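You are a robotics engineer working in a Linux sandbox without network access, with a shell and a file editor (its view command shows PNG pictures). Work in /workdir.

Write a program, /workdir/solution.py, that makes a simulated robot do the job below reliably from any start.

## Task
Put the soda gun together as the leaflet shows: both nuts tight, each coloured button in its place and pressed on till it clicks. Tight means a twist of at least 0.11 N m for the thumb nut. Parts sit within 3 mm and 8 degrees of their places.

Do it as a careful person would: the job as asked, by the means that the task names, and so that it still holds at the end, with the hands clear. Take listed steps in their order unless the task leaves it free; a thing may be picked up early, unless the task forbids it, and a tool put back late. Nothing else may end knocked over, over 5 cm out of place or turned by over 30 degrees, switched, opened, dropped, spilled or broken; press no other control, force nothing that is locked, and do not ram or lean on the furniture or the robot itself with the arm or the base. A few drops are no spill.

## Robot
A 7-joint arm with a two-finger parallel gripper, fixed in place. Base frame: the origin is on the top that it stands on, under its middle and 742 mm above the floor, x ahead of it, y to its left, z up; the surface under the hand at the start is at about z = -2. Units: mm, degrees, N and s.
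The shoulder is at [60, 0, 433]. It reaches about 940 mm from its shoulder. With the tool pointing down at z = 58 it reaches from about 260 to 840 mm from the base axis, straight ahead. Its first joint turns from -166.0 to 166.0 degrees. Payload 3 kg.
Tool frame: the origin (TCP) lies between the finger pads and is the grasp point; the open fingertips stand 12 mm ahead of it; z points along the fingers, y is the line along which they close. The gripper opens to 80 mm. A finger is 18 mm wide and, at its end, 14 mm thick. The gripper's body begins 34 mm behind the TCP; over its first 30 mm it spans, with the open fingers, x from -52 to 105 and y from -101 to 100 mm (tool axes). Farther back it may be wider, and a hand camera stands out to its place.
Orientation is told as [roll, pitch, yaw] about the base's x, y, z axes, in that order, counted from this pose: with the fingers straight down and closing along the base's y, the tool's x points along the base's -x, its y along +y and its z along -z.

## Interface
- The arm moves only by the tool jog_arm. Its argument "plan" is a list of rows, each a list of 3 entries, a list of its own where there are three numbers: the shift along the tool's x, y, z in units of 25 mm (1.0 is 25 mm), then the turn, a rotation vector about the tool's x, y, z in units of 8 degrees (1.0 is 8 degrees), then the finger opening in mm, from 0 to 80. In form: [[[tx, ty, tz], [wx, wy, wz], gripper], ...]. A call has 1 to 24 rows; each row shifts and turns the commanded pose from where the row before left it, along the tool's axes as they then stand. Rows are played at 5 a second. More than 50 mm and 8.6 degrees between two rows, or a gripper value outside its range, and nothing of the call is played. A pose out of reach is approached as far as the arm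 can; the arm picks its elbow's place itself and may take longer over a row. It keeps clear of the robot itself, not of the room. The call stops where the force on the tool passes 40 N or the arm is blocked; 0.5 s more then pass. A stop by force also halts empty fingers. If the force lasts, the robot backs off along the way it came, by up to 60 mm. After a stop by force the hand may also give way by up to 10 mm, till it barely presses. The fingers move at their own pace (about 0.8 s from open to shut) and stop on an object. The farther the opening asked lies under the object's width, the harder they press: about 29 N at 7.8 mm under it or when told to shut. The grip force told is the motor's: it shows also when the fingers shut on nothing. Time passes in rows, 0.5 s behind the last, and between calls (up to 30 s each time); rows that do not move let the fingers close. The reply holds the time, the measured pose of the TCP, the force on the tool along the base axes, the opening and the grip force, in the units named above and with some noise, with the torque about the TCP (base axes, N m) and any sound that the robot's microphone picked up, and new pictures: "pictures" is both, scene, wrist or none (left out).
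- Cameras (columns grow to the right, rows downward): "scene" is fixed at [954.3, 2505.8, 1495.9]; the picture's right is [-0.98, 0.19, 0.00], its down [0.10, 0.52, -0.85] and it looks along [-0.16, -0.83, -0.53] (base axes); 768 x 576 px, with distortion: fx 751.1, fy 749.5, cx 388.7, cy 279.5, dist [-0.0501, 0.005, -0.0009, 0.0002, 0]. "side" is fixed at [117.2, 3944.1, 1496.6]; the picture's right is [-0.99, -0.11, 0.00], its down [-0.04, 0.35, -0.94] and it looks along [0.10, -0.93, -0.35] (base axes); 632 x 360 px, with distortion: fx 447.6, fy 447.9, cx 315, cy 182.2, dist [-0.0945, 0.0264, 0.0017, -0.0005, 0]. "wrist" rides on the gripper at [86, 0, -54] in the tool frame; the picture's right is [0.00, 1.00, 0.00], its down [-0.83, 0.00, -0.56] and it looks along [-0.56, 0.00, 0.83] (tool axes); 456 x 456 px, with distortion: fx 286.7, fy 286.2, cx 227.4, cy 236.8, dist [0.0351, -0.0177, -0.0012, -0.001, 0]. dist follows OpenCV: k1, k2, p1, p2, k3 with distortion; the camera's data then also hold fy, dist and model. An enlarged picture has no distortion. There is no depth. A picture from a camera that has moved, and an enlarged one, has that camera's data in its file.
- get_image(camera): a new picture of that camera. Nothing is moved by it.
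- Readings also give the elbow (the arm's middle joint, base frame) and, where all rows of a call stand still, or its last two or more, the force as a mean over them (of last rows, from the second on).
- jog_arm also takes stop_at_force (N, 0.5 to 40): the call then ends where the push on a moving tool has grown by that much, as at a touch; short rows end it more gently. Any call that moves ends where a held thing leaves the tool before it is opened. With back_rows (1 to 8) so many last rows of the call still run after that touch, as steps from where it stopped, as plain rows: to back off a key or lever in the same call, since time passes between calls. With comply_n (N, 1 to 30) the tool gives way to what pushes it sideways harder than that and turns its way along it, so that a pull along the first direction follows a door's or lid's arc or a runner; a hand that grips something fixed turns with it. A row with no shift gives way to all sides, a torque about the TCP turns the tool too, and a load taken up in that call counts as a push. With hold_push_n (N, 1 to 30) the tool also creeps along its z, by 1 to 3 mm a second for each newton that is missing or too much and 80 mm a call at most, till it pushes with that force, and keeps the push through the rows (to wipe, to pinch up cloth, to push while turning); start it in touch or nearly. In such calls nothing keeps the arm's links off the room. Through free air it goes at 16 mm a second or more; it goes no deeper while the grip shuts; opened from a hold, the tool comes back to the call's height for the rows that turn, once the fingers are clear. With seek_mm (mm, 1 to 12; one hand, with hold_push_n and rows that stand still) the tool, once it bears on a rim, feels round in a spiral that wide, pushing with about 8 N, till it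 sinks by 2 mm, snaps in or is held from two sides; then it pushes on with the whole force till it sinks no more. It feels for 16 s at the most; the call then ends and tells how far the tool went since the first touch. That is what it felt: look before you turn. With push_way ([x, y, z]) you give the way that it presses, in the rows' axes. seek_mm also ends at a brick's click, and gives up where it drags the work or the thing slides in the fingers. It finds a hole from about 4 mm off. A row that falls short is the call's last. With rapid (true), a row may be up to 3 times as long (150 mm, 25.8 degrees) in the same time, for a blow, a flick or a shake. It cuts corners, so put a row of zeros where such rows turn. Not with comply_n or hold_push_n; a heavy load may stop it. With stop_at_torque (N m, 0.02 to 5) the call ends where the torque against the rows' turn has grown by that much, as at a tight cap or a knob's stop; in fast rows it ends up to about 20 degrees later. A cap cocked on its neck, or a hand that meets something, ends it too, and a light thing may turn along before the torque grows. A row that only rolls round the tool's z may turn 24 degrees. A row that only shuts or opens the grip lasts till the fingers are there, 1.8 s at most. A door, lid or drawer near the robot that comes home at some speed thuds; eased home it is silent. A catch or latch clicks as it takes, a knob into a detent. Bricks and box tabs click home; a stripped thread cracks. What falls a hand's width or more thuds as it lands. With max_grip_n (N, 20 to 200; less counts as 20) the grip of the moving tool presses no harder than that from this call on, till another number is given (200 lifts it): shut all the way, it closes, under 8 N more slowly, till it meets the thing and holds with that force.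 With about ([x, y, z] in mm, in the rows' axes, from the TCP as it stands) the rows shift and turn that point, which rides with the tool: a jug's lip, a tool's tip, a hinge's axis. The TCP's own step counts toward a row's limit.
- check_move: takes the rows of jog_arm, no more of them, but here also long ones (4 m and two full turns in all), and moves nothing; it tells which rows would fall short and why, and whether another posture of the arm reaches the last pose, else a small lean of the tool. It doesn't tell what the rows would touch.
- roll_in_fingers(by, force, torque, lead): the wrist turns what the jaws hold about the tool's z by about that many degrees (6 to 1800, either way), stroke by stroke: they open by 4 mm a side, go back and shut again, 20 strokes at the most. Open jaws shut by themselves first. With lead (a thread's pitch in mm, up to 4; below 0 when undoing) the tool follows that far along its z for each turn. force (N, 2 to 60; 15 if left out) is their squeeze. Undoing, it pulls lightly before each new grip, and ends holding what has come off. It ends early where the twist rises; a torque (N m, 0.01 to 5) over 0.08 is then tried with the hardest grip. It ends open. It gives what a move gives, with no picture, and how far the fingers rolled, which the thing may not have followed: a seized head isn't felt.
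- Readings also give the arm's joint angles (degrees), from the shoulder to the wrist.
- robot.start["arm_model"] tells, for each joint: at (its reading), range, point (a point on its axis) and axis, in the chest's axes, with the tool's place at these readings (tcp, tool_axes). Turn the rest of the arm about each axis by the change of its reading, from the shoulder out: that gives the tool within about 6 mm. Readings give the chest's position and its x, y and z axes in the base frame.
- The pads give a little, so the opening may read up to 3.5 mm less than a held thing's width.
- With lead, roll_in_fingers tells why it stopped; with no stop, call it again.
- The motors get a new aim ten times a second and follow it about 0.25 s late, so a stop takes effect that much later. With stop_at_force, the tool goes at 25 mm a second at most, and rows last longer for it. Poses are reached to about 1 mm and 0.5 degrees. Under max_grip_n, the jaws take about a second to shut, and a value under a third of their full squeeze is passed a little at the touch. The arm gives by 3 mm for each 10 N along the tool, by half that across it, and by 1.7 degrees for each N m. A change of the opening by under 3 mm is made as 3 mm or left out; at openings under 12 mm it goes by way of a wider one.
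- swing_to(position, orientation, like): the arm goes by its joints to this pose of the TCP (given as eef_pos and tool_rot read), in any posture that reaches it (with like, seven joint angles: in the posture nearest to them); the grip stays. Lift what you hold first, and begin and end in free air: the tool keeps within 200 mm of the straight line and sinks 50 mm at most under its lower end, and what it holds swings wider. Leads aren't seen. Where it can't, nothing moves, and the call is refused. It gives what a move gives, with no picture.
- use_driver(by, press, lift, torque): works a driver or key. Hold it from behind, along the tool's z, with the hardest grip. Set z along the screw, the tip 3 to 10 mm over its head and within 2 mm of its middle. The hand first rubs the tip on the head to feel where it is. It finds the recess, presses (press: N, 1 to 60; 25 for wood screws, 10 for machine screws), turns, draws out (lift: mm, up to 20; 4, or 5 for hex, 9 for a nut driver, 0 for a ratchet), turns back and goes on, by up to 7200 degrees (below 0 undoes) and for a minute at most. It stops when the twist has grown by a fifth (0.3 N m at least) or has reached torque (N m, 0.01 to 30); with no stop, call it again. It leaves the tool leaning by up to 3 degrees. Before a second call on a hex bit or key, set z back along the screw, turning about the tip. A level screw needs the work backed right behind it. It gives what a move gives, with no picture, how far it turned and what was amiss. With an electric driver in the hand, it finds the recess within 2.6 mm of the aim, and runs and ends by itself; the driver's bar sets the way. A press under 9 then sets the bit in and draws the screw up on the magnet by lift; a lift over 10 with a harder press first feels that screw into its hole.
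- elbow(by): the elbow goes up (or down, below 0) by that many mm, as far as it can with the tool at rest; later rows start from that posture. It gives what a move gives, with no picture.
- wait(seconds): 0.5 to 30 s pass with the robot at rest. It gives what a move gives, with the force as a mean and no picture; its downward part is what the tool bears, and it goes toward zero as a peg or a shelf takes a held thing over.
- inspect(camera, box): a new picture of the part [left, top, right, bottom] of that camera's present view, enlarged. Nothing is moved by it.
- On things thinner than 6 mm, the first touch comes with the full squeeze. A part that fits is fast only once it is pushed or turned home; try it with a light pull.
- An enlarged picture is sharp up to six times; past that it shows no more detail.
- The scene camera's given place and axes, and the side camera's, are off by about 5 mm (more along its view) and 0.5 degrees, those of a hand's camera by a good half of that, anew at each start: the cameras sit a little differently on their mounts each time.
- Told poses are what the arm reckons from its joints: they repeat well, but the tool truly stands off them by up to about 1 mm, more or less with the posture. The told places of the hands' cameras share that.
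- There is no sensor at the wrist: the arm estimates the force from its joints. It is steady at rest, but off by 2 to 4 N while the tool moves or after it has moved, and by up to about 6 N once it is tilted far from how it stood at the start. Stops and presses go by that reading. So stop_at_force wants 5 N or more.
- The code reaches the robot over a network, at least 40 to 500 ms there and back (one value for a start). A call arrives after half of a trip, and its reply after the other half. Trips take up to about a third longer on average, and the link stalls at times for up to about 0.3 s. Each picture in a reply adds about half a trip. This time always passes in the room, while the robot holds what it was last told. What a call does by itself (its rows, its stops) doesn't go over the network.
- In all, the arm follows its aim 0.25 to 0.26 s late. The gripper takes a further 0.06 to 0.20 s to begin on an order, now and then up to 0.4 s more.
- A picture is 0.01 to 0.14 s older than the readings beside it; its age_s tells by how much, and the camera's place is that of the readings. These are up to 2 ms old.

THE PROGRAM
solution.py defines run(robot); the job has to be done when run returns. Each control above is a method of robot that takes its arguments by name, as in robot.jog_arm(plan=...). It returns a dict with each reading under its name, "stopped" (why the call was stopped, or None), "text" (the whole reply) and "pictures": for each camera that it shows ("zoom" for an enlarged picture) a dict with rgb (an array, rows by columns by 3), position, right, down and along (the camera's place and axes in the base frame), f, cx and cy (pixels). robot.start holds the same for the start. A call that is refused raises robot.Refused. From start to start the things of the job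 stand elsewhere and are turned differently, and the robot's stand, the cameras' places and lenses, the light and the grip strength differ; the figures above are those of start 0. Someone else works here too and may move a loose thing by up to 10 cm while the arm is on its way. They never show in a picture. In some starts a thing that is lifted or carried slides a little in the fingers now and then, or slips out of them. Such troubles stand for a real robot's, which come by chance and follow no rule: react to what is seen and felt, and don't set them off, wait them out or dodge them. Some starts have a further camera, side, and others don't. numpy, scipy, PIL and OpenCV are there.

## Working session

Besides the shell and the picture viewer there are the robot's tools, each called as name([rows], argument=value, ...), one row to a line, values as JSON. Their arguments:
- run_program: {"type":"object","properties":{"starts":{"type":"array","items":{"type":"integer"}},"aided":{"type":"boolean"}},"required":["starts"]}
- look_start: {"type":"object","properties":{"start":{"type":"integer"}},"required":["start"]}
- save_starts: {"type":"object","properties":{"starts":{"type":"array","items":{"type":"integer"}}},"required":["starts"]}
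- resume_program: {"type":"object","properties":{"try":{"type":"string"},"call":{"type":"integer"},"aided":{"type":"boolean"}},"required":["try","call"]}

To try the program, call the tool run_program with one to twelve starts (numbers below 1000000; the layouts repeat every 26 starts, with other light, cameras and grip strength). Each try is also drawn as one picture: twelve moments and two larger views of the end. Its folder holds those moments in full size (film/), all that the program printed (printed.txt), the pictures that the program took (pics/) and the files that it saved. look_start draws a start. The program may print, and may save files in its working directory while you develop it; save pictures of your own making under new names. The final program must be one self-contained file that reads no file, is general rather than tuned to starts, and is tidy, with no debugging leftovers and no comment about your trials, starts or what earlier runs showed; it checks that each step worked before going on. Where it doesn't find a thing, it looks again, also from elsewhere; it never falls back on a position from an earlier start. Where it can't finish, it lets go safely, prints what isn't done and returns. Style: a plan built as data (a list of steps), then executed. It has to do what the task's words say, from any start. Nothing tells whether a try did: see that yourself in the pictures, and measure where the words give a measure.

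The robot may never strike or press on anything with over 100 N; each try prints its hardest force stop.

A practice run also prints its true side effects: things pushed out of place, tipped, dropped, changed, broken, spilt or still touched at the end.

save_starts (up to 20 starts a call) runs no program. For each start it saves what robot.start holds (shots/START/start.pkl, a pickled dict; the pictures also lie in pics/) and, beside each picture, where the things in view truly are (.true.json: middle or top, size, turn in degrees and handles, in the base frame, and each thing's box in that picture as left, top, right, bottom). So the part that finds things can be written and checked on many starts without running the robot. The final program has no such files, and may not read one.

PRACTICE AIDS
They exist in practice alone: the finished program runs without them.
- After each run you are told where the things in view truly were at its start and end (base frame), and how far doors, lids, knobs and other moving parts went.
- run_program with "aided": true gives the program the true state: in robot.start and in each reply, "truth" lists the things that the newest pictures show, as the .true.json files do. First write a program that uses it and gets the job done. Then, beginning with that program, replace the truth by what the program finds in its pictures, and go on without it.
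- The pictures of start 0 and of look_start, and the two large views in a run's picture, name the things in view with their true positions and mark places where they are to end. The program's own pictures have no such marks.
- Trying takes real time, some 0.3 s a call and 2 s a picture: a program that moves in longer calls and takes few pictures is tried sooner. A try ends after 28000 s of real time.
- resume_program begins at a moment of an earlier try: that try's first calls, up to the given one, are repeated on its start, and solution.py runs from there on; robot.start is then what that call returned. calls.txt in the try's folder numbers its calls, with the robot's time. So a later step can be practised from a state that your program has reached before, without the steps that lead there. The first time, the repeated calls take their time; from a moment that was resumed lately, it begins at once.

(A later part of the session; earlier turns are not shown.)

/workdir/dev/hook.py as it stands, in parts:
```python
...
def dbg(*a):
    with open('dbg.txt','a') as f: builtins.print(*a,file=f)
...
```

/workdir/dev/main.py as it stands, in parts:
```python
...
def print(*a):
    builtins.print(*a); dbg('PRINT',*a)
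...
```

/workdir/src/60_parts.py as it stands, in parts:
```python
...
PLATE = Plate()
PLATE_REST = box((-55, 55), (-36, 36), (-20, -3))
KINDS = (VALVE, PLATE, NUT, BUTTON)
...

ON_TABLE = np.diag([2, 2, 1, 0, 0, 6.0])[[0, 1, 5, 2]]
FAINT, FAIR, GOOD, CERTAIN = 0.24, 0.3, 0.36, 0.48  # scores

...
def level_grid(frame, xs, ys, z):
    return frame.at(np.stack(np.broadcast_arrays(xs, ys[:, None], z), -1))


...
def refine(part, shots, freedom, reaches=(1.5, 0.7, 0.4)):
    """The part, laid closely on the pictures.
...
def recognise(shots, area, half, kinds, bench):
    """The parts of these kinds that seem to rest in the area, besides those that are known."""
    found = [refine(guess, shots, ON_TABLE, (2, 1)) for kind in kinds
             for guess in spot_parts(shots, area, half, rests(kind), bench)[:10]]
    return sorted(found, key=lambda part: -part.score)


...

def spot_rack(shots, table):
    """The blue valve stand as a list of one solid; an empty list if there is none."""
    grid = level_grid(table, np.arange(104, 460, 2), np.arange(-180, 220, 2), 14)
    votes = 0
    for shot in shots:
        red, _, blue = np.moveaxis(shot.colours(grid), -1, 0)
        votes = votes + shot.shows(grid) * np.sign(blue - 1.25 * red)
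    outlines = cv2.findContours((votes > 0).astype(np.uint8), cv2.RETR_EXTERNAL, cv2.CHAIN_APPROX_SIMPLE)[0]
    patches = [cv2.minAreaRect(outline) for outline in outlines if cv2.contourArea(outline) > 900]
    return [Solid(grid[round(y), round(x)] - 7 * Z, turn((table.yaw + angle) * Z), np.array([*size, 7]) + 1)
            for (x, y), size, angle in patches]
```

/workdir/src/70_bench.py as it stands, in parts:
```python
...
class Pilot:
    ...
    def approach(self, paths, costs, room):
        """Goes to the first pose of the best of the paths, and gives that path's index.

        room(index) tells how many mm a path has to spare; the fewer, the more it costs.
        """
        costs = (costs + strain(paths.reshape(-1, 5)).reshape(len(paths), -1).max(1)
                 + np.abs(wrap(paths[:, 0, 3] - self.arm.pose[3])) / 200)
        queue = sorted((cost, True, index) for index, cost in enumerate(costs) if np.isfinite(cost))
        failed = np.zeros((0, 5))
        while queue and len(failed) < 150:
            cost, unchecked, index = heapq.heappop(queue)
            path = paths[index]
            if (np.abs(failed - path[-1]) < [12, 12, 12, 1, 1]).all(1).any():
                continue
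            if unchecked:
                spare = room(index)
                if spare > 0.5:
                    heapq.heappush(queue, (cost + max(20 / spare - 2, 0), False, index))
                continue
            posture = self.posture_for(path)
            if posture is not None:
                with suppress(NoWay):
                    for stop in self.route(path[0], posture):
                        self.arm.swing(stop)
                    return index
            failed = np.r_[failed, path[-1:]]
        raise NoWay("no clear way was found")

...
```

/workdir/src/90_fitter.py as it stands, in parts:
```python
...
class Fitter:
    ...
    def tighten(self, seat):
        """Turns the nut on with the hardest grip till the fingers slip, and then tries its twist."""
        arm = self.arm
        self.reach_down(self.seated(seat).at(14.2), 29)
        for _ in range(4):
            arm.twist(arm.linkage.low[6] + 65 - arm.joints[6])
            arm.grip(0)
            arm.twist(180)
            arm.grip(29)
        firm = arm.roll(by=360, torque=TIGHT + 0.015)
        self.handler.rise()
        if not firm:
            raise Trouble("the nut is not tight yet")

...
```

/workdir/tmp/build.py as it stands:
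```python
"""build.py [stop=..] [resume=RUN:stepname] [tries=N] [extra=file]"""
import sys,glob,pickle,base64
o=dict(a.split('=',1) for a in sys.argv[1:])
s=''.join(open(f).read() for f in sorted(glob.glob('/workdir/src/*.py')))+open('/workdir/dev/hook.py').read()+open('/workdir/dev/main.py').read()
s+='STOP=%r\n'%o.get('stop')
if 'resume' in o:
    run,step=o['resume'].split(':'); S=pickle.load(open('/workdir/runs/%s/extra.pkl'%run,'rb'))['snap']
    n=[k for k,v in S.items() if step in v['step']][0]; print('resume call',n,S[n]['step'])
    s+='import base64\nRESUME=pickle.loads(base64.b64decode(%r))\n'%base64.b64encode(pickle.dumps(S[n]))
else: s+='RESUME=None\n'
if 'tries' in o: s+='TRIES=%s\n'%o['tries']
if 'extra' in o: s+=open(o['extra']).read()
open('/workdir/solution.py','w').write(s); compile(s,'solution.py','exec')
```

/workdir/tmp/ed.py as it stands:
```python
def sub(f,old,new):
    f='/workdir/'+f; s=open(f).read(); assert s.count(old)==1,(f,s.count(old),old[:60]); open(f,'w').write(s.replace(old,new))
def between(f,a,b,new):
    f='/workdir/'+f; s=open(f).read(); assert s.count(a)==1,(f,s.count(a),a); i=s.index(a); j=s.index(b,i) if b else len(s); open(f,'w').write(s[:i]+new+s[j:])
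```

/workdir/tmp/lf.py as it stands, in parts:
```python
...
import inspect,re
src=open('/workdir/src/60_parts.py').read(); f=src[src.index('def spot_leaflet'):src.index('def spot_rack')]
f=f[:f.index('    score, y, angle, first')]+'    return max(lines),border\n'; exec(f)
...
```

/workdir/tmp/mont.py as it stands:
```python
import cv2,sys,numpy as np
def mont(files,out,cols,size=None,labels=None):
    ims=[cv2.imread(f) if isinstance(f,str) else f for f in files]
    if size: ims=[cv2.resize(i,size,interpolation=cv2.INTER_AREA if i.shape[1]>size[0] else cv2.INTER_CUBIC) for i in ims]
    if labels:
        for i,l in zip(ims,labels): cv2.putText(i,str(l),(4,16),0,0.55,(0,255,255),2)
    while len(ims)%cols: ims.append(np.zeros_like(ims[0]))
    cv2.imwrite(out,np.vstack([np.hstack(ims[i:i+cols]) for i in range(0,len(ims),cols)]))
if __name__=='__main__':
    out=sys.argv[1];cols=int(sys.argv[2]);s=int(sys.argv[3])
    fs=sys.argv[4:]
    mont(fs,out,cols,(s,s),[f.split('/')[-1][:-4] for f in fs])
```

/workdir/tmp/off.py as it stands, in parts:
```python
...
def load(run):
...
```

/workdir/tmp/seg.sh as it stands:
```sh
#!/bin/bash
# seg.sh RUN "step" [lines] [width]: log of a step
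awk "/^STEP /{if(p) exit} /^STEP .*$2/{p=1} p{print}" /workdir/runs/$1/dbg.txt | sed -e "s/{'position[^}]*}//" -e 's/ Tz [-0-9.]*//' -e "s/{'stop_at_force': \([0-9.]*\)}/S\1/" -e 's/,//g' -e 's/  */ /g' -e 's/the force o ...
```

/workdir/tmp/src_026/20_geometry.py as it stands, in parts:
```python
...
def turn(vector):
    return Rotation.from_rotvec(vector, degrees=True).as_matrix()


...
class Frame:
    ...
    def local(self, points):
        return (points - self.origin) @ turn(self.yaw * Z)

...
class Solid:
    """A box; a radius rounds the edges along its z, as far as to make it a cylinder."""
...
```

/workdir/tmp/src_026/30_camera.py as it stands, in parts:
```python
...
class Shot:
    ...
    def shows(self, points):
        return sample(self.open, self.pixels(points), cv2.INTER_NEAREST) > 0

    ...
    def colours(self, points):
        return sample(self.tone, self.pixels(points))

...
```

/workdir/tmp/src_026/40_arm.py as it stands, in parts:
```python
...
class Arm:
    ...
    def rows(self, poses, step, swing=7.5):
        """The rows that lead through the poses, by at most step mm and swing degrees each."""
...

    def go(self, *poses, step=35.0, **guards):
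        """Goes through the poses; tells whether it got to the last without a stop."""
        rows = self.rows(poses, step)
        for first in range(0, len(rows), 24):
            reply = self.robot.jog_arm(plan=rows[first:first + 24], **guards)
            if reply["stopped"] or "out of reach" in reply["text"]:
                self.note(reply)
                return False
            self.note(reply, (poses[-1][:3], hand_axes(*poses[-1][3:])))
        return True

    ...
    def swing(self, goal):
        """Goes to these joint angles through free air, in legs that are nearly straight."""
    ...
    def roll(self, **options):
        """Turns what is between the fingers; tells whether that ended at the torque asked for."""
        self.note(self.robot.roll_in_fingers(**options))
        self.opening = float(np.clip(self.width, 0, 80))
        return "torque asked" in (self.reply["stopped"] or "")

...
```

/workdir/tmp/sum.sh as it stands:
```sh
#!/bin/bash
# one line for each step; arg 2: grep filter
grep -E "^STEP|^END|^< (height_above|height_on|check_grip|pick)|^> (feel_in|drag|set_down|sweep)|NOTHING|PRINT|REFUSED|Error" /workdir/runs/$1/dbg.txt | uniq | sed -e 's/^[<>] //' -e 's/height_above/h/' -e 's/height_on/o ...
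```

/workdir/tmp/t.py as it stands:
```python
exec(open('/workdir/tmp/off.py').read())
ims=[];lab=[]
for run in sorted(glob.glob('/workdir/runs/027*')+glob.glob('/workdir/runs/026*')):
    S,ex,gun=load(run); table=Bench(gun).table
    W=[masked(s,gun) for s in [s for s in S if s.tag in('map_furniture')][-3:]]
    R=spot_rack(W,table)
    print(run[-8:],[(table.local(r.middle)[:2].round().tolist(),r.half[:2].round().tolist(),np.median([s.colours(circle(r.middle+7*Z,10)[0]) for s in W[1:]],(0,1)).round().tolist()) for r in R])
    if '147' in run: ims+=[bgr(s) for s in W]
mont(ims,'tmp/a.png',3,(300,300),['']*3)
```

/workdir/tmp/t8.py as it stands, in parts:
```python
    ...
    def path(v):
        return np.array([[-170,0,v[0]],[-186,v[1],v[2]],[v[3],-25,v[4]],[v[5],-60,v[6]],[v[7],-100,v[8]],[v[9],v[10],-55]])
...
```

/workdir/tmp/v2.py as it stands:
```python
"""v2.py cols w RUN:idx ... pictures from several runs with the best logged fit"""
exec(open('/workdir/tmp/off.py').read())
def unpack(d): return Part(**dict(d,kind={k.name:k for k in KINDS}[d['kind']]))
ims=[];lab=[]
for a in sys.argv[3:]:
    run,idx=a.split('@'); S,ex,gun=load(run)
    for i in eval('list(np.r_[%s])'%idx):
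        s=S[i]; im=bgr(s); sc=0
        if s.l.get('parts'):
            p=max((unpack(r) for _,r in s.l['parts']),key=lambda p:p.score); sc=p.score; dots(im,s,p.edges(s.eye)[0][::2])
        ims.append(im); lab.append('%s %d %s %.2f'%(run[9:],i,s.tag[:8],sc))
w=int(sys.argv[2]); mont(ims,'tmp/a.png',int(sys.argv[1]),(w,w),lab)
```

```bash
cd /workdir && cat > tmp/nut.py <<'E'
exec(open('/workdir/tmp/off.py').read())
import re
for run in sys.argv[1:]:
    S,ex,gun=load(run); ev=[]
    for l in open('/workdir/runs/%s/dbg.txt'%run):
        m=re.match(r"\s+#(\d+) .*roll_in.*'by': (\d+).*Tz (\S+) .*rolled: (\d+).0 strokes: (\d+)(.*)",l)
        if m: ev.append((int(m[1]),'%s%s/%s%s'%('T' if m[2]=='360' else 'R',m[4],m[5],'*' if 'asked' in m[6] else '')))
    last={}
    for s in S:
        for t in s._l['truth'] or []:
            p=gun.local(np.array(t['centre']))
            if t['name']=='thumb nut' and p[2]>0 and p[2]<25:
                k=int(p[0]<0); v=(round(p[2]-15.5,1),t['turn'] if 'turn' in t else t)
                if last.get(k)!=v: last[k]=v; ev.append((s._l['call'],'[n%d z%.1f %s]'%(k+1,*v)))
    print(run,' '.join(e for _,e in sorted(ev)))
E
python3 tmp/nut.py 027_start151 027_start133 027_start149 027_start154 027_start141 026_start10 026_start23 | cut -c1-900; tmp/seg.sh 027_start151 "tighten thumb nut 1" 30 130 | grep -E "jog13|roll"
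```

```text
027_start151 R900/7 R900/7 R889/9 R337/10 R358/5* T360/3 T2/2* R900/7 R900/7 R360/5* T21/2* [n1 z-0.0 {'name': 'thumb nut', 'centre': [645.0, 198.0, 78.0], 'size': [19.0, 19.0, 19.0], 'yaw': 24.0, 'tilt': 0, 'foot_top_z': [68.0, 87.0]}] [n2 z-0.0 {'name': 'thumb nut', 'centre': [533.0, 196.0, 78.0], 'size': [19.0, 19.0, 19.0], 'yaw': 116.0, 'tilt': 0, 'foot_top_z': [68.0, 87.0]}]
027_start133 [n1 z4.2 {'name': 'thumb nut', 'centre': [305.0, 169.0, 89.0], 'size': [19.0, 19.0, 19.0], 'yaw': -170.0, 'tilt': 0, 'foot_top_z': [80.0, 99.0]}] R900/7 [n1 z2.2 {'name': 'thumb nut', 'centre': [305.0, 169.0, 87.0], 'size': [19.0, 19.0, 19.0], 'yaw': 18.0, 'tilt': 0, 'foot_top_z': [78.0, 97.0]}] R900/7 [n1 z0.2 {'name': 'thumb nut', 'centre': [305.0, 169.0, 85.0], 'size': [19.0, 19.0, 19.0], 'yaw': -161.0, 'tilt': 0, 'foot_top_z': [76.0, 95.0]}] R620/8 [n1 z0.2 {'name': 'thumb nut', 'centre': [305.0, 169.0, 85.0], 'size': [19.0, 19.0, 19.0], 'yaw': -168.0, 'tilt': 0, 'foot_top_z': [75.0, 94.0]}] R284/9* [n1 z0.2 {'name': 'thumb nut', 'centre': [305.0, 169.0, 85.0], 'size': [19.0, 19.0, 19.0], 'yaw': -169.0, 'tilt': 0, 'foot_top_z': [75.0, 94.0]}] T300/6* [n1 z0.2 {'name': 'thumb nut', 'centre': [305.0, 169.0, 85.0], 'size': [19.0, 19.0, 19.0], 'yaw': -176.0, 'tilt': 0, 'foot
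027_start149 [n1 z4.6 {'name': 'thumb nut', 'centre': [263.0, 528.0, 83.0], 'size': [19.0, 19.0, 19.0], 'yaw': -129.0, 'tilt': 0, 'foot_top_z': [73.0, 92.0]}] R900/7 [n1 z2.6 {'name': 'thumb nut', 'centre': [263.0, 528.0, 81.0], 'size': [19.0, 19.0, 19.0], 'yaw': 51.0, 'tilt': 0, 'foot_top_z': [71.0, 90.0]}] R900/7 [n1 z0.6 {'name': 'thumb nut', 'centre': [263.0, 528.0, 79.0], 'size': [19.0, 19.0, 19.0], 'yaw': -129.0, 'tilt': 0, 'foot_top_z': [69.0, 88.0]}] R349/5* [n1 z-0.4 {'name': 'thumb nut', 'centre': [263.0, 528.0, 78.0], 'size': [19.0, 19.0, 19.0], 'yaw': -129.0, 'tilt': 0, 'foot_top_z': [69.0, 88.0]}] T64/3* [n1 z-0.4 {'name': 'thumb nut', 'centre': [263.0, 528.0, 78.0], 'size': [19.0, 19.0, 19.0], 'yaw': -142.0, 'tilt': 0, 'foot_top_z': [69.0, 88.0]}] [n2 z4.6 {'name': 'thumb nut', 'centre': [253.0, 417.0, 83.0], 'size': [19.0, 19.0, 19.0], 'yaw': -91.0, 'tilt': 0, 'foot_top_z'
027_start154 [n1 z4.6 {'name': 'thumb nut', 'centre': [392.0, 254.0, 89.0], 'size': [19.0, 19.0, 19.0], 'yaw': 130.0, 'tilt': 0, 'foot_top_z': [80.0, 99.0]}] R900/6 [n1 z2.6 {'name': 'thumb nut', 'centre': [392.0, 254.0, 87.0], 'size': [19.0, 19.0, 19.0], 'yaw': -51.0, 'tilt': 0, 'foot_top_z': [78.0, 97.0]}] R900/6 [n1 z0.6 {'name': 'thumb nut', 'centre': [392.0, 254.0, 85.0], 'size': [19.0, 19.0, 19.0], 'yaw': 132.0, 'tilt': 0, 'foot_top_z': [76.0, 95.0]}] R540/8 [n1 z-0.4 {'name': 'thumb nut', 'centre': [392.0, 254.0, 84.0], 'size': [19.0, 19.0, 19.0], 'yaw': 124.0, 'tilt': 0, 'foot_top_z': [75.0, 94.0]}] R450/8* [n1 z-0.4 {'name': 'thumb nut', 'centre': [392.0, 254.0, 84.0], 'size': [19.0, 19.0, 19.0], 'yaw': 123.0, 'tilt': 0, 'foot_top_z': [75.0, 94.0]}] T2/2* [n1 z-0.4 {'name': 'thumb nut', 'centre': [392.0, 254.0, 84.0], 'size': [19.0, 19.0, 19.0], 'yaw': 112.0, 'tilt': 0, 'foot_to
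027_start141 R900/6 R900/6 R544/9* T18/2* [n1 z0.1 {'name': 'thumb nut', 'centre': [498.0, 208.0, 85.0], 'size': [19.0, 19.0, 19.0], 'yaw': -175.0, 'tilt': 0, 'foot_top_z': [75.0, 94.0]}] [n2 z4.1 {'name': 'thumb nut', 'centre': [419.0, 129.0, 89.0], 'size': [19.0, 19.0, 19.0], 'yaw': 84.0, 'tilt': 0, 'foot_top_z': [80.0, 99.0]}] R900/7 [n2 z2.1 {'name': 'thumb nut', 'centre': [419.0, 129.0, 87.0], 'size': [19.0, 19.0, 19.0], 'yaw': -97.0, 'tilt': 0, 'foot_top_z': [78.0, 97.0]}] R900/7 [n2 z0.1 {'name': 'thumb nut', 'centre': [419.0, 129.0, 85.0], 'size': [19.0, 19.0, 19.0], 'yaw': 82.0, 'tilt': 0, 'foot_top_z': [76.0, 95.0]}] R345/5* [n2 z0.1 {'name': 'thumb nut', 'centre': [419.0, 129.0, 85.0], 'size': [19.0, 19.0, 19.0], 'yaw': 79.0, 'tilt': 0, 'foot_top_z': [75.0, 94.0]}] T1/2* [n2 z0.1 {'name': 'thumb nut', 'centre': [419.0, 129.0, 85.0], 'size': [19.0, 19.0, 19.0], 'yaw': 68.0, 'ti
026_start10 [n1 z5.0 {'name': 'thumb nut', 'centre': [509.0, 260.0, 84.0], 'size': [19.0, 19.0, 19.0], 'yaw': -61.0, 'tilt': 0, 'foot_top_z': [74.0, 93.0]}] R900/6 [n1 z3.0 {'name': 'thumb nut', 'centre': [509.0, 260.0, 82.0], 'size': [19.0, 19.0, 19.0], 'yaw': 117.0, 'tilt': 0, 'foot_top_z': [72.0, 91.0]}] R900/6 [n1 z1.0 {'name': 'thumb nut', 'centre': [509.0, 260.0, 80.0], 'size': [19.0, 19.0, 19.0], 'yaw': -67.0, 'tilt': 0, 'foot_top_z': [70.0, 89.0]}] R900/8 [n1 z-0.0 {'name': 'thumb nut', 'centre': [509.0, 260.0, 79.0], 'size': [19.0, 19.0, 19.0], 'yaw': -60.0, 'tilt': 0, 'foot_top_z': [70.0, 89.0]}] R9/2* [n1 z-0.0 {'name': 'thumb nut', 'centre': [509.0, 260.0, 79.0], 'size': [19.0, 19.0, 19.0], 'yaw': -59.0, 'tilt': 0, 'foot_top_z': [70.0, 89.0]}] T310/7* [n1 z-0.0 {'name': 'thumb nut', 'centre': [509.0, 260.0, 79.0], 'size': [19.0, 19.0, 19.0], 'yaw': -68.0, 'tilt': 0, 'foot_top
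026_start23 [n1 z4.7 {'name': 'thumb nut', 'centre': [538.0, 377.0, 82.0], 'size': [19.0, 19.0, 19.0], 'yaw': -84.0, 'tilt': 0, 'foot_top_z': [73.0, 92.0]}] R900/7 [n1 z2.7 {'name': 'thumb nut', 'centre': [538.0, 377.0, 80.0], 'size': [19.0, 19.0, 19.0], 'yaw': 96.0, 'tilt': 0, 'foot_top_z': [71.0, 90.0]}] R900/7 [n1 z0.7 {'name': 'thumb nut', 'centre': [538.0, 377.0, 78.0], 'size': [19.0, 19.0, 19.0], 'yaw': -83.0, 'tilt': 0, 'foot_top_z': [69.0, 88.0]}] R544/9 [n1 z-0.3 {'name': 'thumb nut', 'centre': [538.0, 377.0, 77.0], 'size': [19.0, 19.0, 19.0], 'yaw': -87.0, 'tilt': 0, 'foot_top_z': [68.0, 87.0]}] R472/5* [n1 z-0.3 {'name': 'thumb nut', 'centre': [538.0, 377.0, 77.0], 'size': [19.0, 19.0, 19.0], 'yaw': -88.0, 'tilt': 0, 'foot_top_z': [68.0, 87.0]}] T176/6* [n1 z-0.3 {'name': 'thumb nut', 'centre': [538.0, 377.0, 77.0], 'size': [19.0, 19.0, 19.0], 'yaw': -90.0, 'tilt': 0, 'foot_to
 #465 978.0 jog13 g0 [644.3 198.5 94.6] [0.2 0.0 -19.9] F [0.8 1.3 -0.7] w 17.3 37.3 q [30 44 -11 108 16 28 27]
 #469 986.8 jog13 g0 [644.3 198.7 94.9] [0.1 -0.2 -32.5] F [-0.1 3.2 -0.1] w 17.3 36.8 q [33 45 -13 108 20 28 38]
 #473 995.9 jog13 g0 [643.7 199.0 94.6] [0.0 0.2 -34.2] F [-1.9 2.8 -1.4] w 17.3 37.0 q [33 45 -13 108 20 29 39]
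 #477 1005.7 jog13 g0 [643.7 198.9 94.6] [0.1 0.0 -34.3] F [-2.1 2.1 0.9] w 17.3 37.0 q [32 45 -12 108 19 28 40]
 #479 1037.6 roll_in_fingers {'by': 360 'torque': 0.1} [644.2 198.5 95.8] [0.0 0.0 -34.2] F [-2.1 0.0 -2.2] w 28.4 0.1 q [29 44 -9
```

```bash
cd /workdir && sed -i "s/t\['turn'\] if 'turn' in t else t/int(t['yaw'])/" tmp/nut.py && python3 - <<'E'
import sys; sys.path.insert(0,'/workdir/tmp')
from ed import *
sub('src/40_arm.py','''    def go(self, *poses''','''    def can_follow(self, poses):
        """Whether the robot itself finds that it can go through the poses from here."""
        return "every row is in reach" in self.robot.check_move(plan=self.rows(poses, 35))["text"]

    def go(self, *poses''')
sub('src/70_bench.py','''                        self.arm.swing(stop)
                    return index
''','''                        self.arm.swing(stop)
                    if len(path) == 1 or self.arm.can_follow(path[1:]):
                        return index
''')
between('src/60_parts.py','def spot_rack',None,'''def spot_rack(shots, table):
    """The valve stand, a broad blue patch, as a list of one solid; an empty list if there is none."""
    grid = level_grid(table, np.arange(104, 460, 2), np.arange(-180, 220, 2), 14)
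    votes = 0
    for shot in shots:
        red, _, blue = np.moveaxis(shot.colours(grid), -1, 0)
        votes = votes + shot.shows(grid) * np.sign(blue - 1.33 * red)
    patches = (votes > 0).astype(np.uint8)
    for change, size in ((cv2.MORPH_CLOSE, 11), (cv2.MORPH_OPEN, 33)):
        patches = cv2.morphologyEx(patches, change, cv2.getStructuringElement(cv2.MORPH_ELLIPSE, (size, size)))
    outlines = cv2.findContours(patches, cv2.RETR_EXTERNAL, cv2.CHAIN_APPROX_SIMPLE)[0]
    return [Solid(grid[round(y), round(x)] - 7 * Z, turn((table.yaw + angle) * Z), np.array([*size, 5]) + 2)
            for (x, y), size, angle in map(cv2.minAreaRect, outlines)]


''')
sub('src/60_parts.py','(-36, 36), (-20, -3))','(-36, 36), (-20, -7))')
sub('src/90_fitter.py','arm.roll(by=360, torque','arm.roll(by=360, force=40, torque')
E
sed -i 's/np.median(\[s.colours.*tolist()) for r in R/round(wrap(4*(bearing(r.axes[:,0])-table.yaw))\/4)) for r in R/' tmp/t.py; python3 tmp/t.py; cat > tmp/t2.py <<'E'
exec(open('/workdir/tmp/off.py').read())
S,ex,gun=load('027_start141')
print([(t['centre'],t['yaw']) for t in ex['truth'] if t['name']=='plate rest'])
I=[i for i,s in enumerate(S) if s._l.get('parts') and s._l['parts'][0][0]['kind']=='button plate']; print(I)
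E
python3 tmp/t2.py
```

```text
_start10 [([228.0, 12.0], [47.0, 69.0], 0)]
_start15 [([228.0, 12.0], [45.0, 69.0], 0)]
_start17 [([228.0, 12.0], [45.0, 69.0], 0)]
_start23 [([228.0, 12.0], [45.0, 68.0], 0)]
6_start3 [([220.0, 10.0], [46.0, 64.0], 0)]
6_start7 [([228.0, 8.0], [67.0, 46.0], 0)]
start133 [([228.0, 12.0], [48.0, 73.0], 0)]
start134 [([228.0, 10.0], [46.0, 69.0], 0)]
start136 [([226.0, 10.0], [46.0, 72.0], 0)]
start141 [([228.0, 12.0], [47.0, 70.0], 0)]
start144 [([226.0, 12.0], [45.0, 70.0], 0)]
start147 [([228.0, 12.0], [45.0, 69.0], 0)]
start149 [([228.0, 12.0], [45.0, 69.0], 0)]
start151 [([226.0, 12.0], [47.0, 70.0], 0)]
start154 [([228.0, 12.0], [45.0, 69.0], 0)]
start155 [([228.0, 8.0], [46.0, 67.0], 0)]
[([679.0, 133.0, 6.0], -133.0), ([678.0, 133.0, 6.0], -133.0), ([677.0, 134.0, 6.0], -133.0), ([677.0, 135.0, 6.0], -133.0)]
[38, 105, 107, 109, 110, 111, 112, 113]
```

```bash
cd /workdir && python3 tmp/v2.py 4 300 027_start141@38,109,111,113
```

```text
(no output)
```

View /workdir/tmp/a.png

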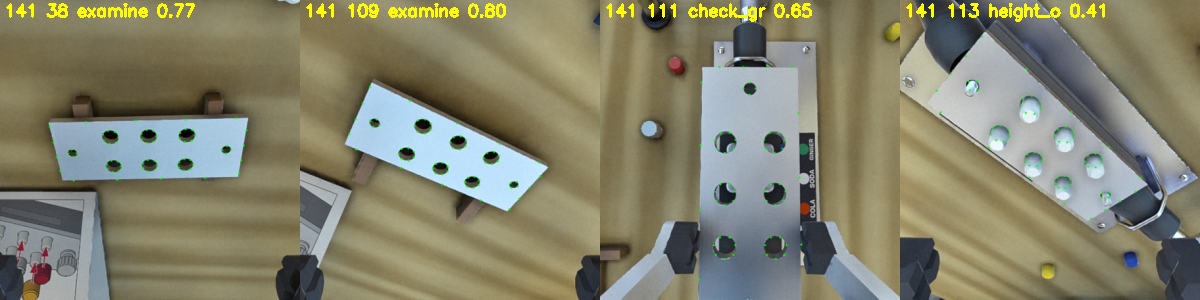

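```bash
cd /workdir && python3 - <<'E'
import sys; sys.path.insert(0,'/workdir/tmp')
from ed import *
sub('src/60_parts.py','''ON_TABLE = np.diag([2, 2, 1, 0, 0, 6.0])[[0, 1, 5, 2]]
''','''ASKEW = np.diag([2, 2, 1, 2, 2, 6.0])[[0, 1, 5, 2, 3, 4]]
ON_TABLE = ASKEW[:4]
''')
sub('src/60_parts.py','''[refine(guess, shots, ON_TABLE, (2, 1)) for kind''','''[refine(guess, shots, ASKEW if kind is PLATE else ON_TABLE, (2, 1)) for kind''')
E
python3 tmp/build.py tries=5
```

```text
(no output)
```

run_program(starts=[147,144,134,157,158,161,164,165,169,172,174,178], aided=true)

```text
start 147: the program ran to its end; ended at 1531 s after 813 calls; force stops 0; side effects: none; picture: runs/028_start147/film.png
truly, at the start (base frame, mm): valve middle [536.0, 552.0, 9.0], turned 21.0 degrees; valve middle [601.0, 206.0, 9.0], turned 143.0 degrees; valve middle [418.0, 238.0, 12.0], turned 0.0 degrees; valve middle [613.0, 152.0, 9.0], turned 6.0 degrees; valve middle [376.0, 401.0, 9.0], turned -50.0 degrees; valve middle [505.0, 221.0, 12.0], turned -89.0 degrees; button plate middle [733.0, 320.0, 8.0], turned -146.0 degrees; thumb nut middle [466.0, 418.0, 1.0], turned 146.0 degrees; thumb nut middle [407.0, 82.0, 1.0], turned -45.0 degrees; red button middle [384.0, -8.0, -2.0], turned -26.0 degrees; yellow button middle [469.0, 117.0, -2.0], turned 64.0 degrees; white button middle [523.0, 4.0, -2.0], turned -174.0 degrees; orange button middle [242.0, 322.0, -2.0], turned -166.0 degrees; green button middle [330.0, 123.0, -2.0], turned -31.0 degrees; blue button middle [437.0, 356.0, -2.0], turned 47.0 degrees; plate rest middle [733.0, 320.0, -2.0], turned -146.0 degrees
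truly, at the end (base frame, mm): button plate middle [531.0, 297.0, 64.0], turned -130.0 degrees; thumb nut middle [566.0, 340.0, 77.0], turned 129.0 degrees; thumb nut middle [495.0, 254.0, 77.0], turned -55.0 degrees; red button middle [538.0, 326.0, 78.0], turned -38.0 degrees; yellow button middle [558.0, 309.0, 78.0], turned 167.0 degrees; white button middle [520.0, 305.0, 78.0], turned 22.0 degrees; orange button middle [541.0, 288.0, 78.0], turned 20.0 degrees; green button middle [504.0, 284.0, 78.0], turned -61.0 degrees; blue button middle [524.0, 267.0, 78.0], turned 73.0 degrees; leaflet middle [755.0, -2.0, 126.0], turned -134.0 degrees; plate rest middle [733.0, 321.0, -2.0], turned -146.0 degrees; valve stand middle [670.0, 480.0, -2.0], turned -130.0 degrees
put on the yellow button: the button had to be drawn clear first
put on the green button: no clear way was found
The soda gun is put together.

start 144: the program ran to its end; ended at 1419 s after 757 calls; force stops 0; side effects: none; picture: runs/028_start144/film.png
truly, at the start (base frame, mm): 
truly, at the end (base frame, mm): 
put on the red button: the fingers missed the button
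The soda gun is put together.

start 134: the program ran to its end; ended at 1490 s after 742 calls; force stops 0; side effects: none; picture: runs/028_start134/film.png
truly, at the start (base frame, mm): 
truly, at the end (base frame, mm): 
The soda gun is put together.

start 157: the program ran to its end; ended at 1527 s after 716 calls; force stops 0; side effects: none; picture: runs/028_start157/film.png
truly, at the start (base frame, mm): valve middle [438.0, 210.0, 14.0], turned -165.0 degrees; valve middle [544.0, 349.0, 11.0], turned -120.0 degrees; valve middle [433.0, 435.0, 11.0], turned 174.0 degrees; valve middle [567.0, 401.0, 11.0], turned 19.0 degrees; valve middle [318.0, 226.0, 11.0], turned -169.0 degrees; valve middle [380.0, 325.0, 11.0], turned -82.0 degrees; button plate middle [696.0, 196.0, 9.0], turned -121.0 degrees; thumb nut middle [323.0, -107.0, 2.0], turned -100.0 degrees; thumb nut middle [434.0, 310.0, 2.0], turned 169.0 degrees; red button middle [531.0, 18.0, -1.0], turned 148.0 degrees; yellow button middle [547.0, 122.0, -1.0], turned 45.0 degrees; white button middle [260.0, -139.0, -1.0], turned -19.0 degrees; orange button middle [501.0, -94.0, -1.0], turned -12.0 degrees; green button middle [456.0, -109.0, -1.0], turned 146.0 degrees; blue button middle [496.0, -17.0, -1.0], turned -123.0 degrees; leaflet middle [768.0, -37.0, 136.0], turned -125.0 degrees
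truly, at the end (base frame, mm): valve middle [481.0, 174.0, 63.0], turned -110.0 degrees; valve middle [518.0, 177.0, 63.0], turned -178.0 degrees; valve middle [499.0, 194.0, 63.0], turned -56.0 degrees; valve middle [500.0, 157.0, 63.0], turned -167.0 degrees; button plate middle [490.0, 165.0, 66.0], turned -132.0 degrees; thumb nut middle [527.0, 207.0, 78.0], turned -71.0 degrees; thumb nut middle [453.0, 123.0, 78.0], turned -142.0 degrees; red button middle [499.0, 194.0, 80.0], turned -36.0 degrees; yellow button middle [518.0, 177.0, 80.0], turned 6.0 degrees; white button middle [481.0, 174.0, 80.0], turned 24.0 degrees; orange button middle [500.0, 157.0, 80.0], turned -16.0 degrees; green button middle [463.0, 154.0, 80.0], turned 129.0 degrees; blue button middle [482.0, 136.0, 80.0], turned -119.0 degrees; leaflet middle [768.0, -37.0, 136.0], turned -125.0 degrees; plate rest middle [696.0, 196.0, 0.0], turned -121.0 degrees; valve stand middle [636.0, 343.0, 0.0], turned -132.0 degrees
The soda gun is put together.

start 158: the program ran to its end; ended at 2053 s after 1275 calls; force stops 0; side effects: gun green is still touched; picture: runs/028_start158/film.png
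truly, at the start (base frame, mm): valve middle [515.0, 198.0, 11.0], turned -128.0 degrees; valve middle [481.0, 71.0, 11.0], turned 111.0 degrees; valve middle [587.0, 75.0, 11.0], turned -179.0 degrees; valve middle [723.0, 432.0, 11.0], turned 48.0 degrees; button plate middle [627.0, 273.0, 10.0], turned -115.0 degrees; red button middle [498.0, 126.0, -1.0], turned 146.0 degrees; yellow button middle [442.0, -45.0, -1.0], turned 1.0 degrees; white button middle [482.0, 167.0, -1.0], turned -114.0 degrees; orange button middle [353.0, -63.0, -1.0], turned 6.0 degrees; leaflet middle [687.0, -11.0, 116.0], turned -133.0 degrees
truly, at the end (base frame, mm): valve middle [403.0, 221.0, 63.0], turned -54.0 degrees; valve middle [405.0, 183.0, 63.0], turned -119.0 degrees; button plate middle [414.0, 212.0, 66.0], turned -132.0 degrees; thumb nut middle [375.0, 170.0, 78.0], turned -30.0 degrees; white button middle [403.0, 221.0, 79.0], turned -90.0 degrees; green button middle [243.0, -198.0, 54.0], turned 47.0 degrees; blue button middle [405.0, 183.0, 79.0], turned 97.0 degrees
put on the yellow button: stopped in row 6: the held thing left the tool; the commanded pose is now the measured one
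put on the yellow button: no clear way was found
put on the yellow button: no clear way was found
put on the green button: stopped in row 6: the held thing left the tool; the commanded pose is now the measured one
put on the green button: no clear way was found
put on the green button: no clear way was found
put on the green button: no clear way was found
put on the green button: no clear way was found
Not done: put on the green button; press the green button home; take the hand away

start 161: the program ran to its end; ended at 1639 s after 766 calls; force stops 0; side effects: none; picture: runs/028_start161/film.png
truly, at the start (base frame, mm): 
truly, at the end (base frame, mm): valve middle [432.0, 203.0, 70.0], turned -26.0 degrees; valve middle [451.0, 222.0, 70.0], turned -77.0 degrees; valve middle [452.0, 185.0, 70.0], turned 7.0 degrees; valve middle [488.0, 224.0, 70.0], turned -176.0 degrees; valve middle [470.0, 242.0, 70.0], turned -28.0 degrees; valve middle [470.0, 204.0, 70.0], turned 85.0 degrees; button plate middle [461.0, 214.0, 73.0], turned -134.0 degrees; thumb nut middle [422.0, 172.0, 85.0], turned 139.0 degrees; thumb nut middle [499.0, 254.0, 85.0], turned -135.0 degrees; red button middle [470.0, 242.0, 87.0], turned 13.0 degrees; yellow button middle [488.0, 224.0, 87.0], turned 114.0 degrees; white button middle [451.0, 222.0, 87.0], turned -177.0 degrees; orange button middle [470.0, 204.0, 87.0], turned -155.0 degrees; green button middle [432.0, 203.0, 87.0], turned 36.0 degrees; blue button middle [452.0, 185.0, 87.0], turned 19.0 degrees; leaflet middle [707.0, -33.0, 127.0], turned -130.0 degrees
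put on the green button: no clear way was found
The soda gun is put together.

start 164: the program ran to its end; ended at 1395 s after 751 calls; force stops 0; side effects: none; picture: runs/028_start164/film.png
truly, at the start (base frame, mm): valve middle [750.0, 472.0, 10.0], turned 38.0 degrees; valve middle [352.0, 355.0, 10.0], turned -173.0 degrees; valve middle [628.0, 615.0, 10.0], turned -23.0 degrees; valve middle [548.0, 424.0, 10.0], turned -83.0 degrees; valve middle [752.0, 378.0, 10.0], turned 148.0 degrees; valve middle [553.0, 116.0, 10.0], turned -90.0 degrees; button plate middle [634.0, 260.0, 10.0], turned -162.0 degrees; thumb nut middle [749.0, 320.0, 2.0], turned 114.0 degrees; thumb nut middle [515.0, 44.0, 2.0], turned 57.0 degrees; red button middle [324.0, 310.0, -1.0], turned -80.0 degrees; white button middle [593.0, 164.0, -1.0], turned 106.0 degrees; orange button middle [447.0, -4.0, -1.0], turned 159.0 degrees; leaflet middle [748.0, 46.0, 135.0], turned -134.0 degrees
truly, at the end (base frame, mm): 
put on the green button: no clear way was found
The soda gun is put together.

start 165: the program ran to its end; ended at 1507 s after 725 calls; force stops 0; side effects: none; picture: runs/028_start165/film.png
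truly, at the start (base frame, mm): valve middle [386.0, -448.0, 16.0], turned -137.0 degrees; valve middle [242.0, -633.0, 16.0], turned -145.0 degrees; valve middle [149.0, -596.0, 16.0], turned 9.0 degrees; valve middle [291.0, -641.0, 16.0], turned -111.0 degrees; valve middle [422.0, -389.0, 16.0], turned -15.0 degrees; valve middle [293.0, -480.0, 19.0], turned 12.0 degrees; button plate middle [272.0, -725.0, 15.0], turned 138.0 degrees; thumb nut middle [370.0, -398.0, 8.0], turned -48.0 degrees; thumb nut middle [308.0, -389.0, 8.0], turned -99.0 degrees; red button middle [237.0, -290.0, 5.0], turned -19.0 degrees; yellow button middle [7.0, -513.0, 5.0], turned -42.0 degrees; white button middle [59.0, -418.0, 5.0], turned 8.0 degrees; orange button middle [52.0, -303.0, 5.0], turned -10.0 degrees; green button middle [46.0, -200.0, 5.0], turned 49.0 degrees; blue button middle [107.0, -551.0, 5.0], turned -33.0 degrees; leaflet middle [-45.0, -708.0, 127.0], turned 129.0 degrees
truly, at the end (base frame, mm): 
The soda gun is put together.

start 169: the program ran to its end; ended at 768 s after 499 calls; force stops 0; side effects: none; picture: runs/028_start169/film.png
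truly, at the start (base frame, mm): valve middle [846.0, 149.0, 16.0], turned -2.0 degrees; valve middle [800.0, 183.0, 16.0], turned 130.0 degrees; valve middle [860.0, 203.0, 16.0], turned -124.0 degrees; valve middle [540.0, 372.0, 16.0], turned -158.0 degrees; valve middle [747.0, 44.0, 16.0], turned -110.0 degrees; valve middle [644.0, 217.0, 16.0], turned 163.0 degrees; button plate middle [681.0, 121.0, 14.0], turned 164.0 degrees; thumb nut middle [576.0, 176.0, 8.0], turned 9.0 degrees; thumb nut middle [194.0, 420.0, 8.0], turned -169.0 degrees; red button middle [330.0, 140.0, 5.0], turned 122.0 degrees; yellow button middle [317.0, 263.0, 5.0], turned 32.0 degrees; white button middle [417.0, 191.0, 5.0], turned 150.0 degrees; orange button middle [388.0, 463.0, 5.0], turned 168.0 degrees; green button middle [192.0, 326.0, 5.0], turned 148.0 degrees; blue button middle [333.0, 303.0, 5.0], turned 157.0 degrees; leaflet middle [482.0, -78.0, 121.0], turned 172.0 degrees
truly, at the end (base frame, mm): valve middle [582.0, 260.0, 68.0], turned 14.0 degrees; valve middle [609.0, 260.0, 68.0], turned 138.0 degrees; valve middle [555.0, 260.0, 68.0], turned 70.0 degrees; valve middle [493.0, 123.0, 5.0], turned -90.0 degrees; valve middle [609.0, 286.0, 68.0], turned -106.0 degrees; valve middle [582.0, 286.0, 68.0], turned -152.0 degrees; button plate middle [681.0, 121.0, 14.0], turned 164.0 degrees; thumb nut middle [576.0, 176.0, 8.0], turned 9.0 degrees; thumb nut middle [194.0, 420.0, 8.0], turned -169.0 degrees; red button middle [330.0, 140.0, 5.0], turned 122.0 degrees; yellow button middle [317.0, 263.0, 5.0], turned 32.0 degrees; white button middle [417.0, 191.0, 5.0], turned 150.0 degrees; orange button middle [388.0, 463.0, 5.0], turned 168.0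 degrees; green button middle [192.0, 326.0, 5.0], turned 148.0 degrees; blue button middle [333.0, 303.0, 5.0], turned 157.0 degrees; leaflet middle [482.0, -78.0, 121.0], turned 172.0 degrees
put in valve 5: stopped in row 6: the held thing left the tool; the commanded pose is now the measured one
put in valve 6: no clear way was found
put in valve 6: no clear way was found
put in valve 6: no clear way was found
put in valve 6: no clear way was found
put in valve 6: no clear way was found
Not done: put in valve 6; put on the button plate; put on thumb nut 1; run down thumb nut 1; tighten thumb nut 1; put on thumb nut 2; run down thumb nut 2; tighten thumb nut 2; put on the yellow button; press the yellow button home; put on the orange button; press the orange button home; put on the blue button; press the blue button home; put on the red button; press the red button home; put on the white button; press the white button home; put on the green button; press the green button home; take the hand away

start 172: the program ran to its end; ended at 1299 s after 729 calls; force stops 0; side effects: none; picture: runs/028_start172/film.png
truly, at the start (base frame, mm): valve middle [442.0, 250.0, 20.0], turned -2.0 degrees; valve middle [533.0, 330.0, 17.0], turned -42.0 degrees; valve middle [775.0, 351.0, 17.0], turned -83.0 degrees; valve middle [453.0, 366.0, 17.0], turned 139.0 degrees; valve middle [502.0, 525.0, 17.0], turned -11.0 degrees; valve middle [599.0, 135.0, 17.0], turned 37.0 degrees; button plate middle [676.0, 230.0, 15.0], turned -110.0 degrees; thumb nut middle [472.0, 67.0, 8.0], turned -132.0 degrees; thumb nut middle [522.0, 138.0, 8.0], turned 75.0 degrees; red button middle [584.0, 13.0, 5.0], turned -40.0 degrees; yellow button middle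 [259.0, 174.0, 5.0], turned -46.0 degrees; white button middle [382.0, -91.0, 5.0], turned -131.0 degrees; orange button middle [454.0, -2.0, 5.0], turned 144.0 degrees; green button middle [333.0, 287.0, 5.0], turned -73.0 degrees; blue button middle [560.0, 62.0, 5.0], turned 163.0 degrees; leaflet middle [748.0, -11.0, 139.0], turned -128.0 degrees
truly, at the end (base frame, mm): valve middle [451.0, 204.0, 69.0], turned -137.0 degrees; valve middle [434.0, 184.0, 69.0], turned -58.0 degrees; valve middle [471.0, 187.0, 69.0], turned -50.0 degrees; valve middle [453.0, 167.0, 69.0], turned 132.0 degrees; valve middle [489.0, 207.0, 69.0], turned 36.0 degrees; valve middle [469.0, 225.0, 69.0], turned -27.0 degrees; button plate middle [461.0, 196.0, 72.0], turned -130.0 degrees; thumb nut middle [497.0, 238.0, 84.0], turned 166.0 degrees; thumb nut middle [424.0, 153.0, 84.0], turned -49.0 degrees; red button middle [469.0, 225.0, 86.0], turned 1.0 degrees; yellow button middle [489.0, 207.0, 86.0], turned -9.0 degrees; white button middle [451.0, 204.0, 86.0], turned -76.0 degrees; orange button middle [471.0, 187.0, 86.0], turned -31.0 degrees; green button middle [434.0, 184.0, 86.0], turned -68.0 degrees; blue button middle [453.0, 167.0, 86.0], turned -123.0 degrees; leaflet middle [748.0, -11.0, 139.0], turned -128.0 degrees
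The soda gun is put together.

start 174: the program ran to its end; ended at 1534 s after 777 calls; force stops 0; side effects: none; picture: runs/028_start174/film.png
truly, at the start (base frame, mm): valve middle [757.0, 337.0, 15.0], turned 113.0 degrees; valve middle [645.0, 500.0, 15.0], turned -175.0 degrees; valve middle [486.0, 324.0, 15.0], turned -29.0 degrees; valve middle [493.0, 447.0, 15.0], turned 151.0 degrees; valve middle [554.0, 420.0, 15.0], turned -84.0 degrees; valve middle [481.0, 232.0, 18.0], turned -104.0 degrees; button plate middle [642.0, 102.0, 13.0], turned -122.0 degrees; thumb nut middle [351.0, 241.0, 6.0], turned -78.0 degrees; thumb nut middle [224.0, 42.0, 6.0], turned 155.0 degrees; red button middle [470.0, -27.0, 3.0], turned 83.0 degrees; yellow button middle [357.0, 173.0, 3.0], turned -171.0 degrees; white button middle [324.0, -19.0, 3.0], turned -155.0 degrees; orange button middle [347.0, -242.0, 3.0], turned 31.0 degrees; green button middle [237.0, 185.0, 3.0], turned -117.0 degrees; blue button middle [504.0, -61.0, 3.0], turned 87.0 degrees
truly, at the end (base frame, mm): 
put on the green button: no clear way was found
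The soda gun is put together.

start 178: the program ran to its end; ended at 1390 s after 734 calls; force stops 0; side effects: none; picture: runs/028_start178/film.png
truly, at the start (base frame, mm): valve middle [574.0, -365.0, 16.0], turned 173.0 degrees; valve middle [392.0, -375.0, 16.0], turned -151.0 degrees; valve middle [441.0, -321.0, 16.0], turned 78.0 degrees; valve middle [539.0, -384.0, 16.0], turned -25.0 degrees; valve middle [566.0, -116.0, 16.0], turned 38.0 degrees; valve middle [864.0, -268.0, 16.0], turned 36.0 degrees; button plate middle [679.0, -331.0, 14.0], turned -173.0 degrees; thumb nut middle [481.0, -347.0, 7.0], turned -143.0 degrees; thumb nut middle [313.0, -379.0, 7.0], turned -124.0 degrees; orange button middle [539.0, -335.0, 4.0], turned 176.0 degrees; blue button middle [501.0, -404.0, 4.0], turned -153.0 degrees; valve stand middle [728.0, -231.0, 5.0], turned 180.0 degrees
truly, at the end (base frame, mm): button plate middle [498.0, -241.0, 71.0], turned 179.0 degrees; thumb nut middle [554.0, -240.0, 83.0], turned 166.0 degrees; thumb nut middle [442.0, -240.0, 83.0], turned -139.0 degrees; red button middle [525.0, -227.0, 85.0], turned 120.0 degrees; yellow button middle [525.0, -253.0, 85.0], turned 131.0 degrees; white button middle [498.0, -227.0, 85.0], turned -71.0 degrees; orange button middle [498.0, -253.0, 85.0], turned -168.0 degrees; green button middle [471.0, -227.0, 85.0], turned 175.0 degrees; blue button middle [470.0, -253.0, 85.0], turned -73.0 degrees; valve stand middle [728.0, -231.0, 5.0], turned 180.0 degrees; plate rest middle [679.0, -331.0, 4.0], turned -173.0 degrees
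The soda gun is put together.
```

```bash
cd /workdir && tmp/sum.sh 028_start158 "(yellow|green) button #" 1100; tmp/sum.sh 028_start169 "valve [56]" 500; tmp/seg.sh 028_start158 "green" 400 150 | grep -E "^[<>] (pick|examine|look_again)|REFUSED|check [^e]" | uniq | head -30;  tmp/seg.sh 028_start144 "red" 16 150 | tail -9
```

```text
 yellow button #554;PRINT yellow button: stopped in row 6: held thing left tool; commanded pose is now measured one;pk [-2.4 0. 7.2] 105;PRINT yellow button: no clear way was found;cg [-2.3 0.2 7.3] 104;set_down;pk [-0.1 0. 8.5] 75;PRINT yellow button: no clear way was found;cg [-0.7 0.3 8.7] 76;set_down;cg [-0.8 0.4 8.7] 75;set_down;cg [-0.7 0.4 8.7] 75;set_down;sweep ; #661 REFUSED swing_to {'position': [-126.29803753284156, 320.61886699540975, 237.1312511693604], 'orientation': [0.0, -9.99999999;pk [0. 0. 9.1] 0;cg [0. 0.3 8.9] -0;h 1.3;on 1.7 s0.71;
 green button #880;PRINT green button: stopped in row 6: held thing left tool; commanded pose is now measured one;examine NOTHING;sweep ;pk [ 3.8 0. 10.4] 152;PRINT green button: no clear way was found;cg [ 3.6 0.3 10.6] 152;set_down;cg [ 3.6 0.3 10.6] 152;set_down;cg [ 3.6 0.3 10.5] 152;set_down;sweep ; #990 REFUSED swing_to {'position': [-126.29803753284156, 320.61886699540975, 237.1312511693604], 'orientation': [0.0, -9.99999999;pk [ 4.1 0. 10.5] 152;PRINT green button: no clear way was found;cg [6. 1. 9.6] 153;set_down;cg [0.7 1.3 3. ] 150;set_down;cg [-0.4 1.3 1.6] 151;set_down;sweep ; #1105 REFUSED swing_to {'position': [172.03412693636704, 354.2515915427267, 239.0066875413325], 'orientation': [-8.57281971087422;pk [3.8 0. 9.9] 152;PRINT green button: no clear way was found;cg [ 4.7 -0. 9.4] 151;set_down;cg [5. 0.6 9.3] 151;set_down;cg [4.5 0.5 9.5] 152;set_down;sweep ; #1210 REFUSED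 swing_to {'position': [-126.29803753284156, 320.61886699540975, 237.1312511693604], 'orientation': [0.0, -9.9999999; #1212 REFUSED swing_to {'position': [-188.59158300370643, 320.38950797979714, 20

 valve 5 #317;PRINT valve 5: stopped in row 6: held thing left tool; commanded pose is now measured one;examine NOTHING;sweep ;pk [ 3.2 0. 15.8] -15;cg [ 3.1 -0.3 16. ] -15;h 16.4;feel_in;h -0.3;on -0.0 s0.56;
 valve 6 #373;pk [ 7.6 0. 15.7] 118;PRINT valve 6: no clear way was found;cg [ 7.9 0.2 15.8] 113;set_down;pk [-12.1 0. 7.1] 105;PRINT valve 6: no clear way was found;cg [-12.1 -0.1 7.2] 105;set_down;pk [-12. 0. 6.8] 105;PRINT valve 6: no clear way was found;cg [-11.7 -0.2 6.9] 104;set_down;pk [-11.8 0. 6.9] 105;PRINT valve 6: no clear way was found;cg [-11.6 -0.1 7. ] 105;set_down;pk [-12.2 0. 7. ] 105;PRINT valve 6: no clear way was found;cg [-11.9 0.2 7.1] 105;set_down;PRINT Not done: valve 6;

> pick button+1 [-368.1 -137.3 -63.7] s0.68
> look_again button+1 [-368.1 -137.3 -63.7] s0.68
< look_again button+1 [-368. -137. -63.7] s0.66
> examine button+1 [-368.1 -136.4 -60. ] s1.00
< examine NOTHING
> examine button+1 [-365.4 -97.3 -63.7] s0.50
< examine button-1 [-365.8 -97.6 -63.9] s0.60 [43. 63. 34.]
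> pick button-1 [-365.8 -97.6 -63.9] s0.60
> look_again button-1 [-365.8 -97.6 -63.9] s0.60
< look_again button-1 [-365.8 -97.1 -63.9] s0.46
< pick held [ 3.8 0. 10.4] lean 152
 #990 REFUSED swing_to it found no way there; nothing moved
> examine button-1 [-371.6 -95.4 -65. ] s0.61
< examine button-1 [-372.5 -97.3 -62.8] s0.60 [46. 63. 35.]
> pick button-1 [-372.5 -97.3 -62.8] s0.60
> look_again button-1 [-372.5 -97.3 -62.8] s0.60
< look_again button-1 [-372.2 -97.1 -62.8] s0.49
< pick held [ 4.1 0. 10.5] lean 152
 #1105 REFUSED swing_to it found no way there; nothing moved
> examine button-1 [-371.6 -96.4 -64.2] s0.58
< examine button-1 [-371.9 -96.2 -63.6] s0.60 [41. 62. 35.]
> pick button-1 [-371.9 -96.2 -63.6] s0.60
> look_again button-1 [-371.9 -96.2 -63.6] s0.60
< look_again button-1 [-372. -96.3 -63.6] s0.49
< pick held [3.8 0. 9.9] lean 152
 #1210 REFUSED swing_to it found no way there; nothing moved
 #1212 REFUSED swing_to it found no way there; nothing moved
 #1213 REFUSED swing_to it found no way there; nothing moved
 #1217 REFUSED swing_to it found no way there; nothing moved
> examine button+1 [-417.9 -146.2 -63.9] s0.48
 #636 pic 115 look_again
< look_again button+1 [-98. 141.8 -63.7] s0.70
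 #637 1250.8 jog2 g34 [316.0 404.3 69.2] [0.0 0.0 -10.0] F [0.2 -1.2 1.5] w 34.0 0.0 q [57 35 0 135 0 8 67]
 #638 1253.6 jog2 g34 S12 [315.9 404.4 17.5] [0.0 0.0 -10.0] F [-0.8 -1.5 1.1] w 34.0 0.0 q [57 44 0 131 0 4 67]
 #639 1254.8 jog3 g34 S12 [315.7 404.3 14.3] [0.0 0.0 -10.0] F [0.9 -1.9 0.3] w 34.0 0.0 q [57 44 0 131 0 3 67]
 #640 1256.2 jog2 g0 [315.7 404.3 14.3] [0.0 0.0 -10.0] F [1.1 -1.7 0.2] w 0.0 31.7 q [57 44 0 131 0 3 67]
 #641 1257.6 jog2 g34 [315.6 404.3 14.3] [0.0 0.0 -10.0] F [1.0 -1.6 0.3] w 34.0 0.1 q [57 44 0 131 0 3 67]
PRINT put on the red button: the fingers missed the button
> recover
```

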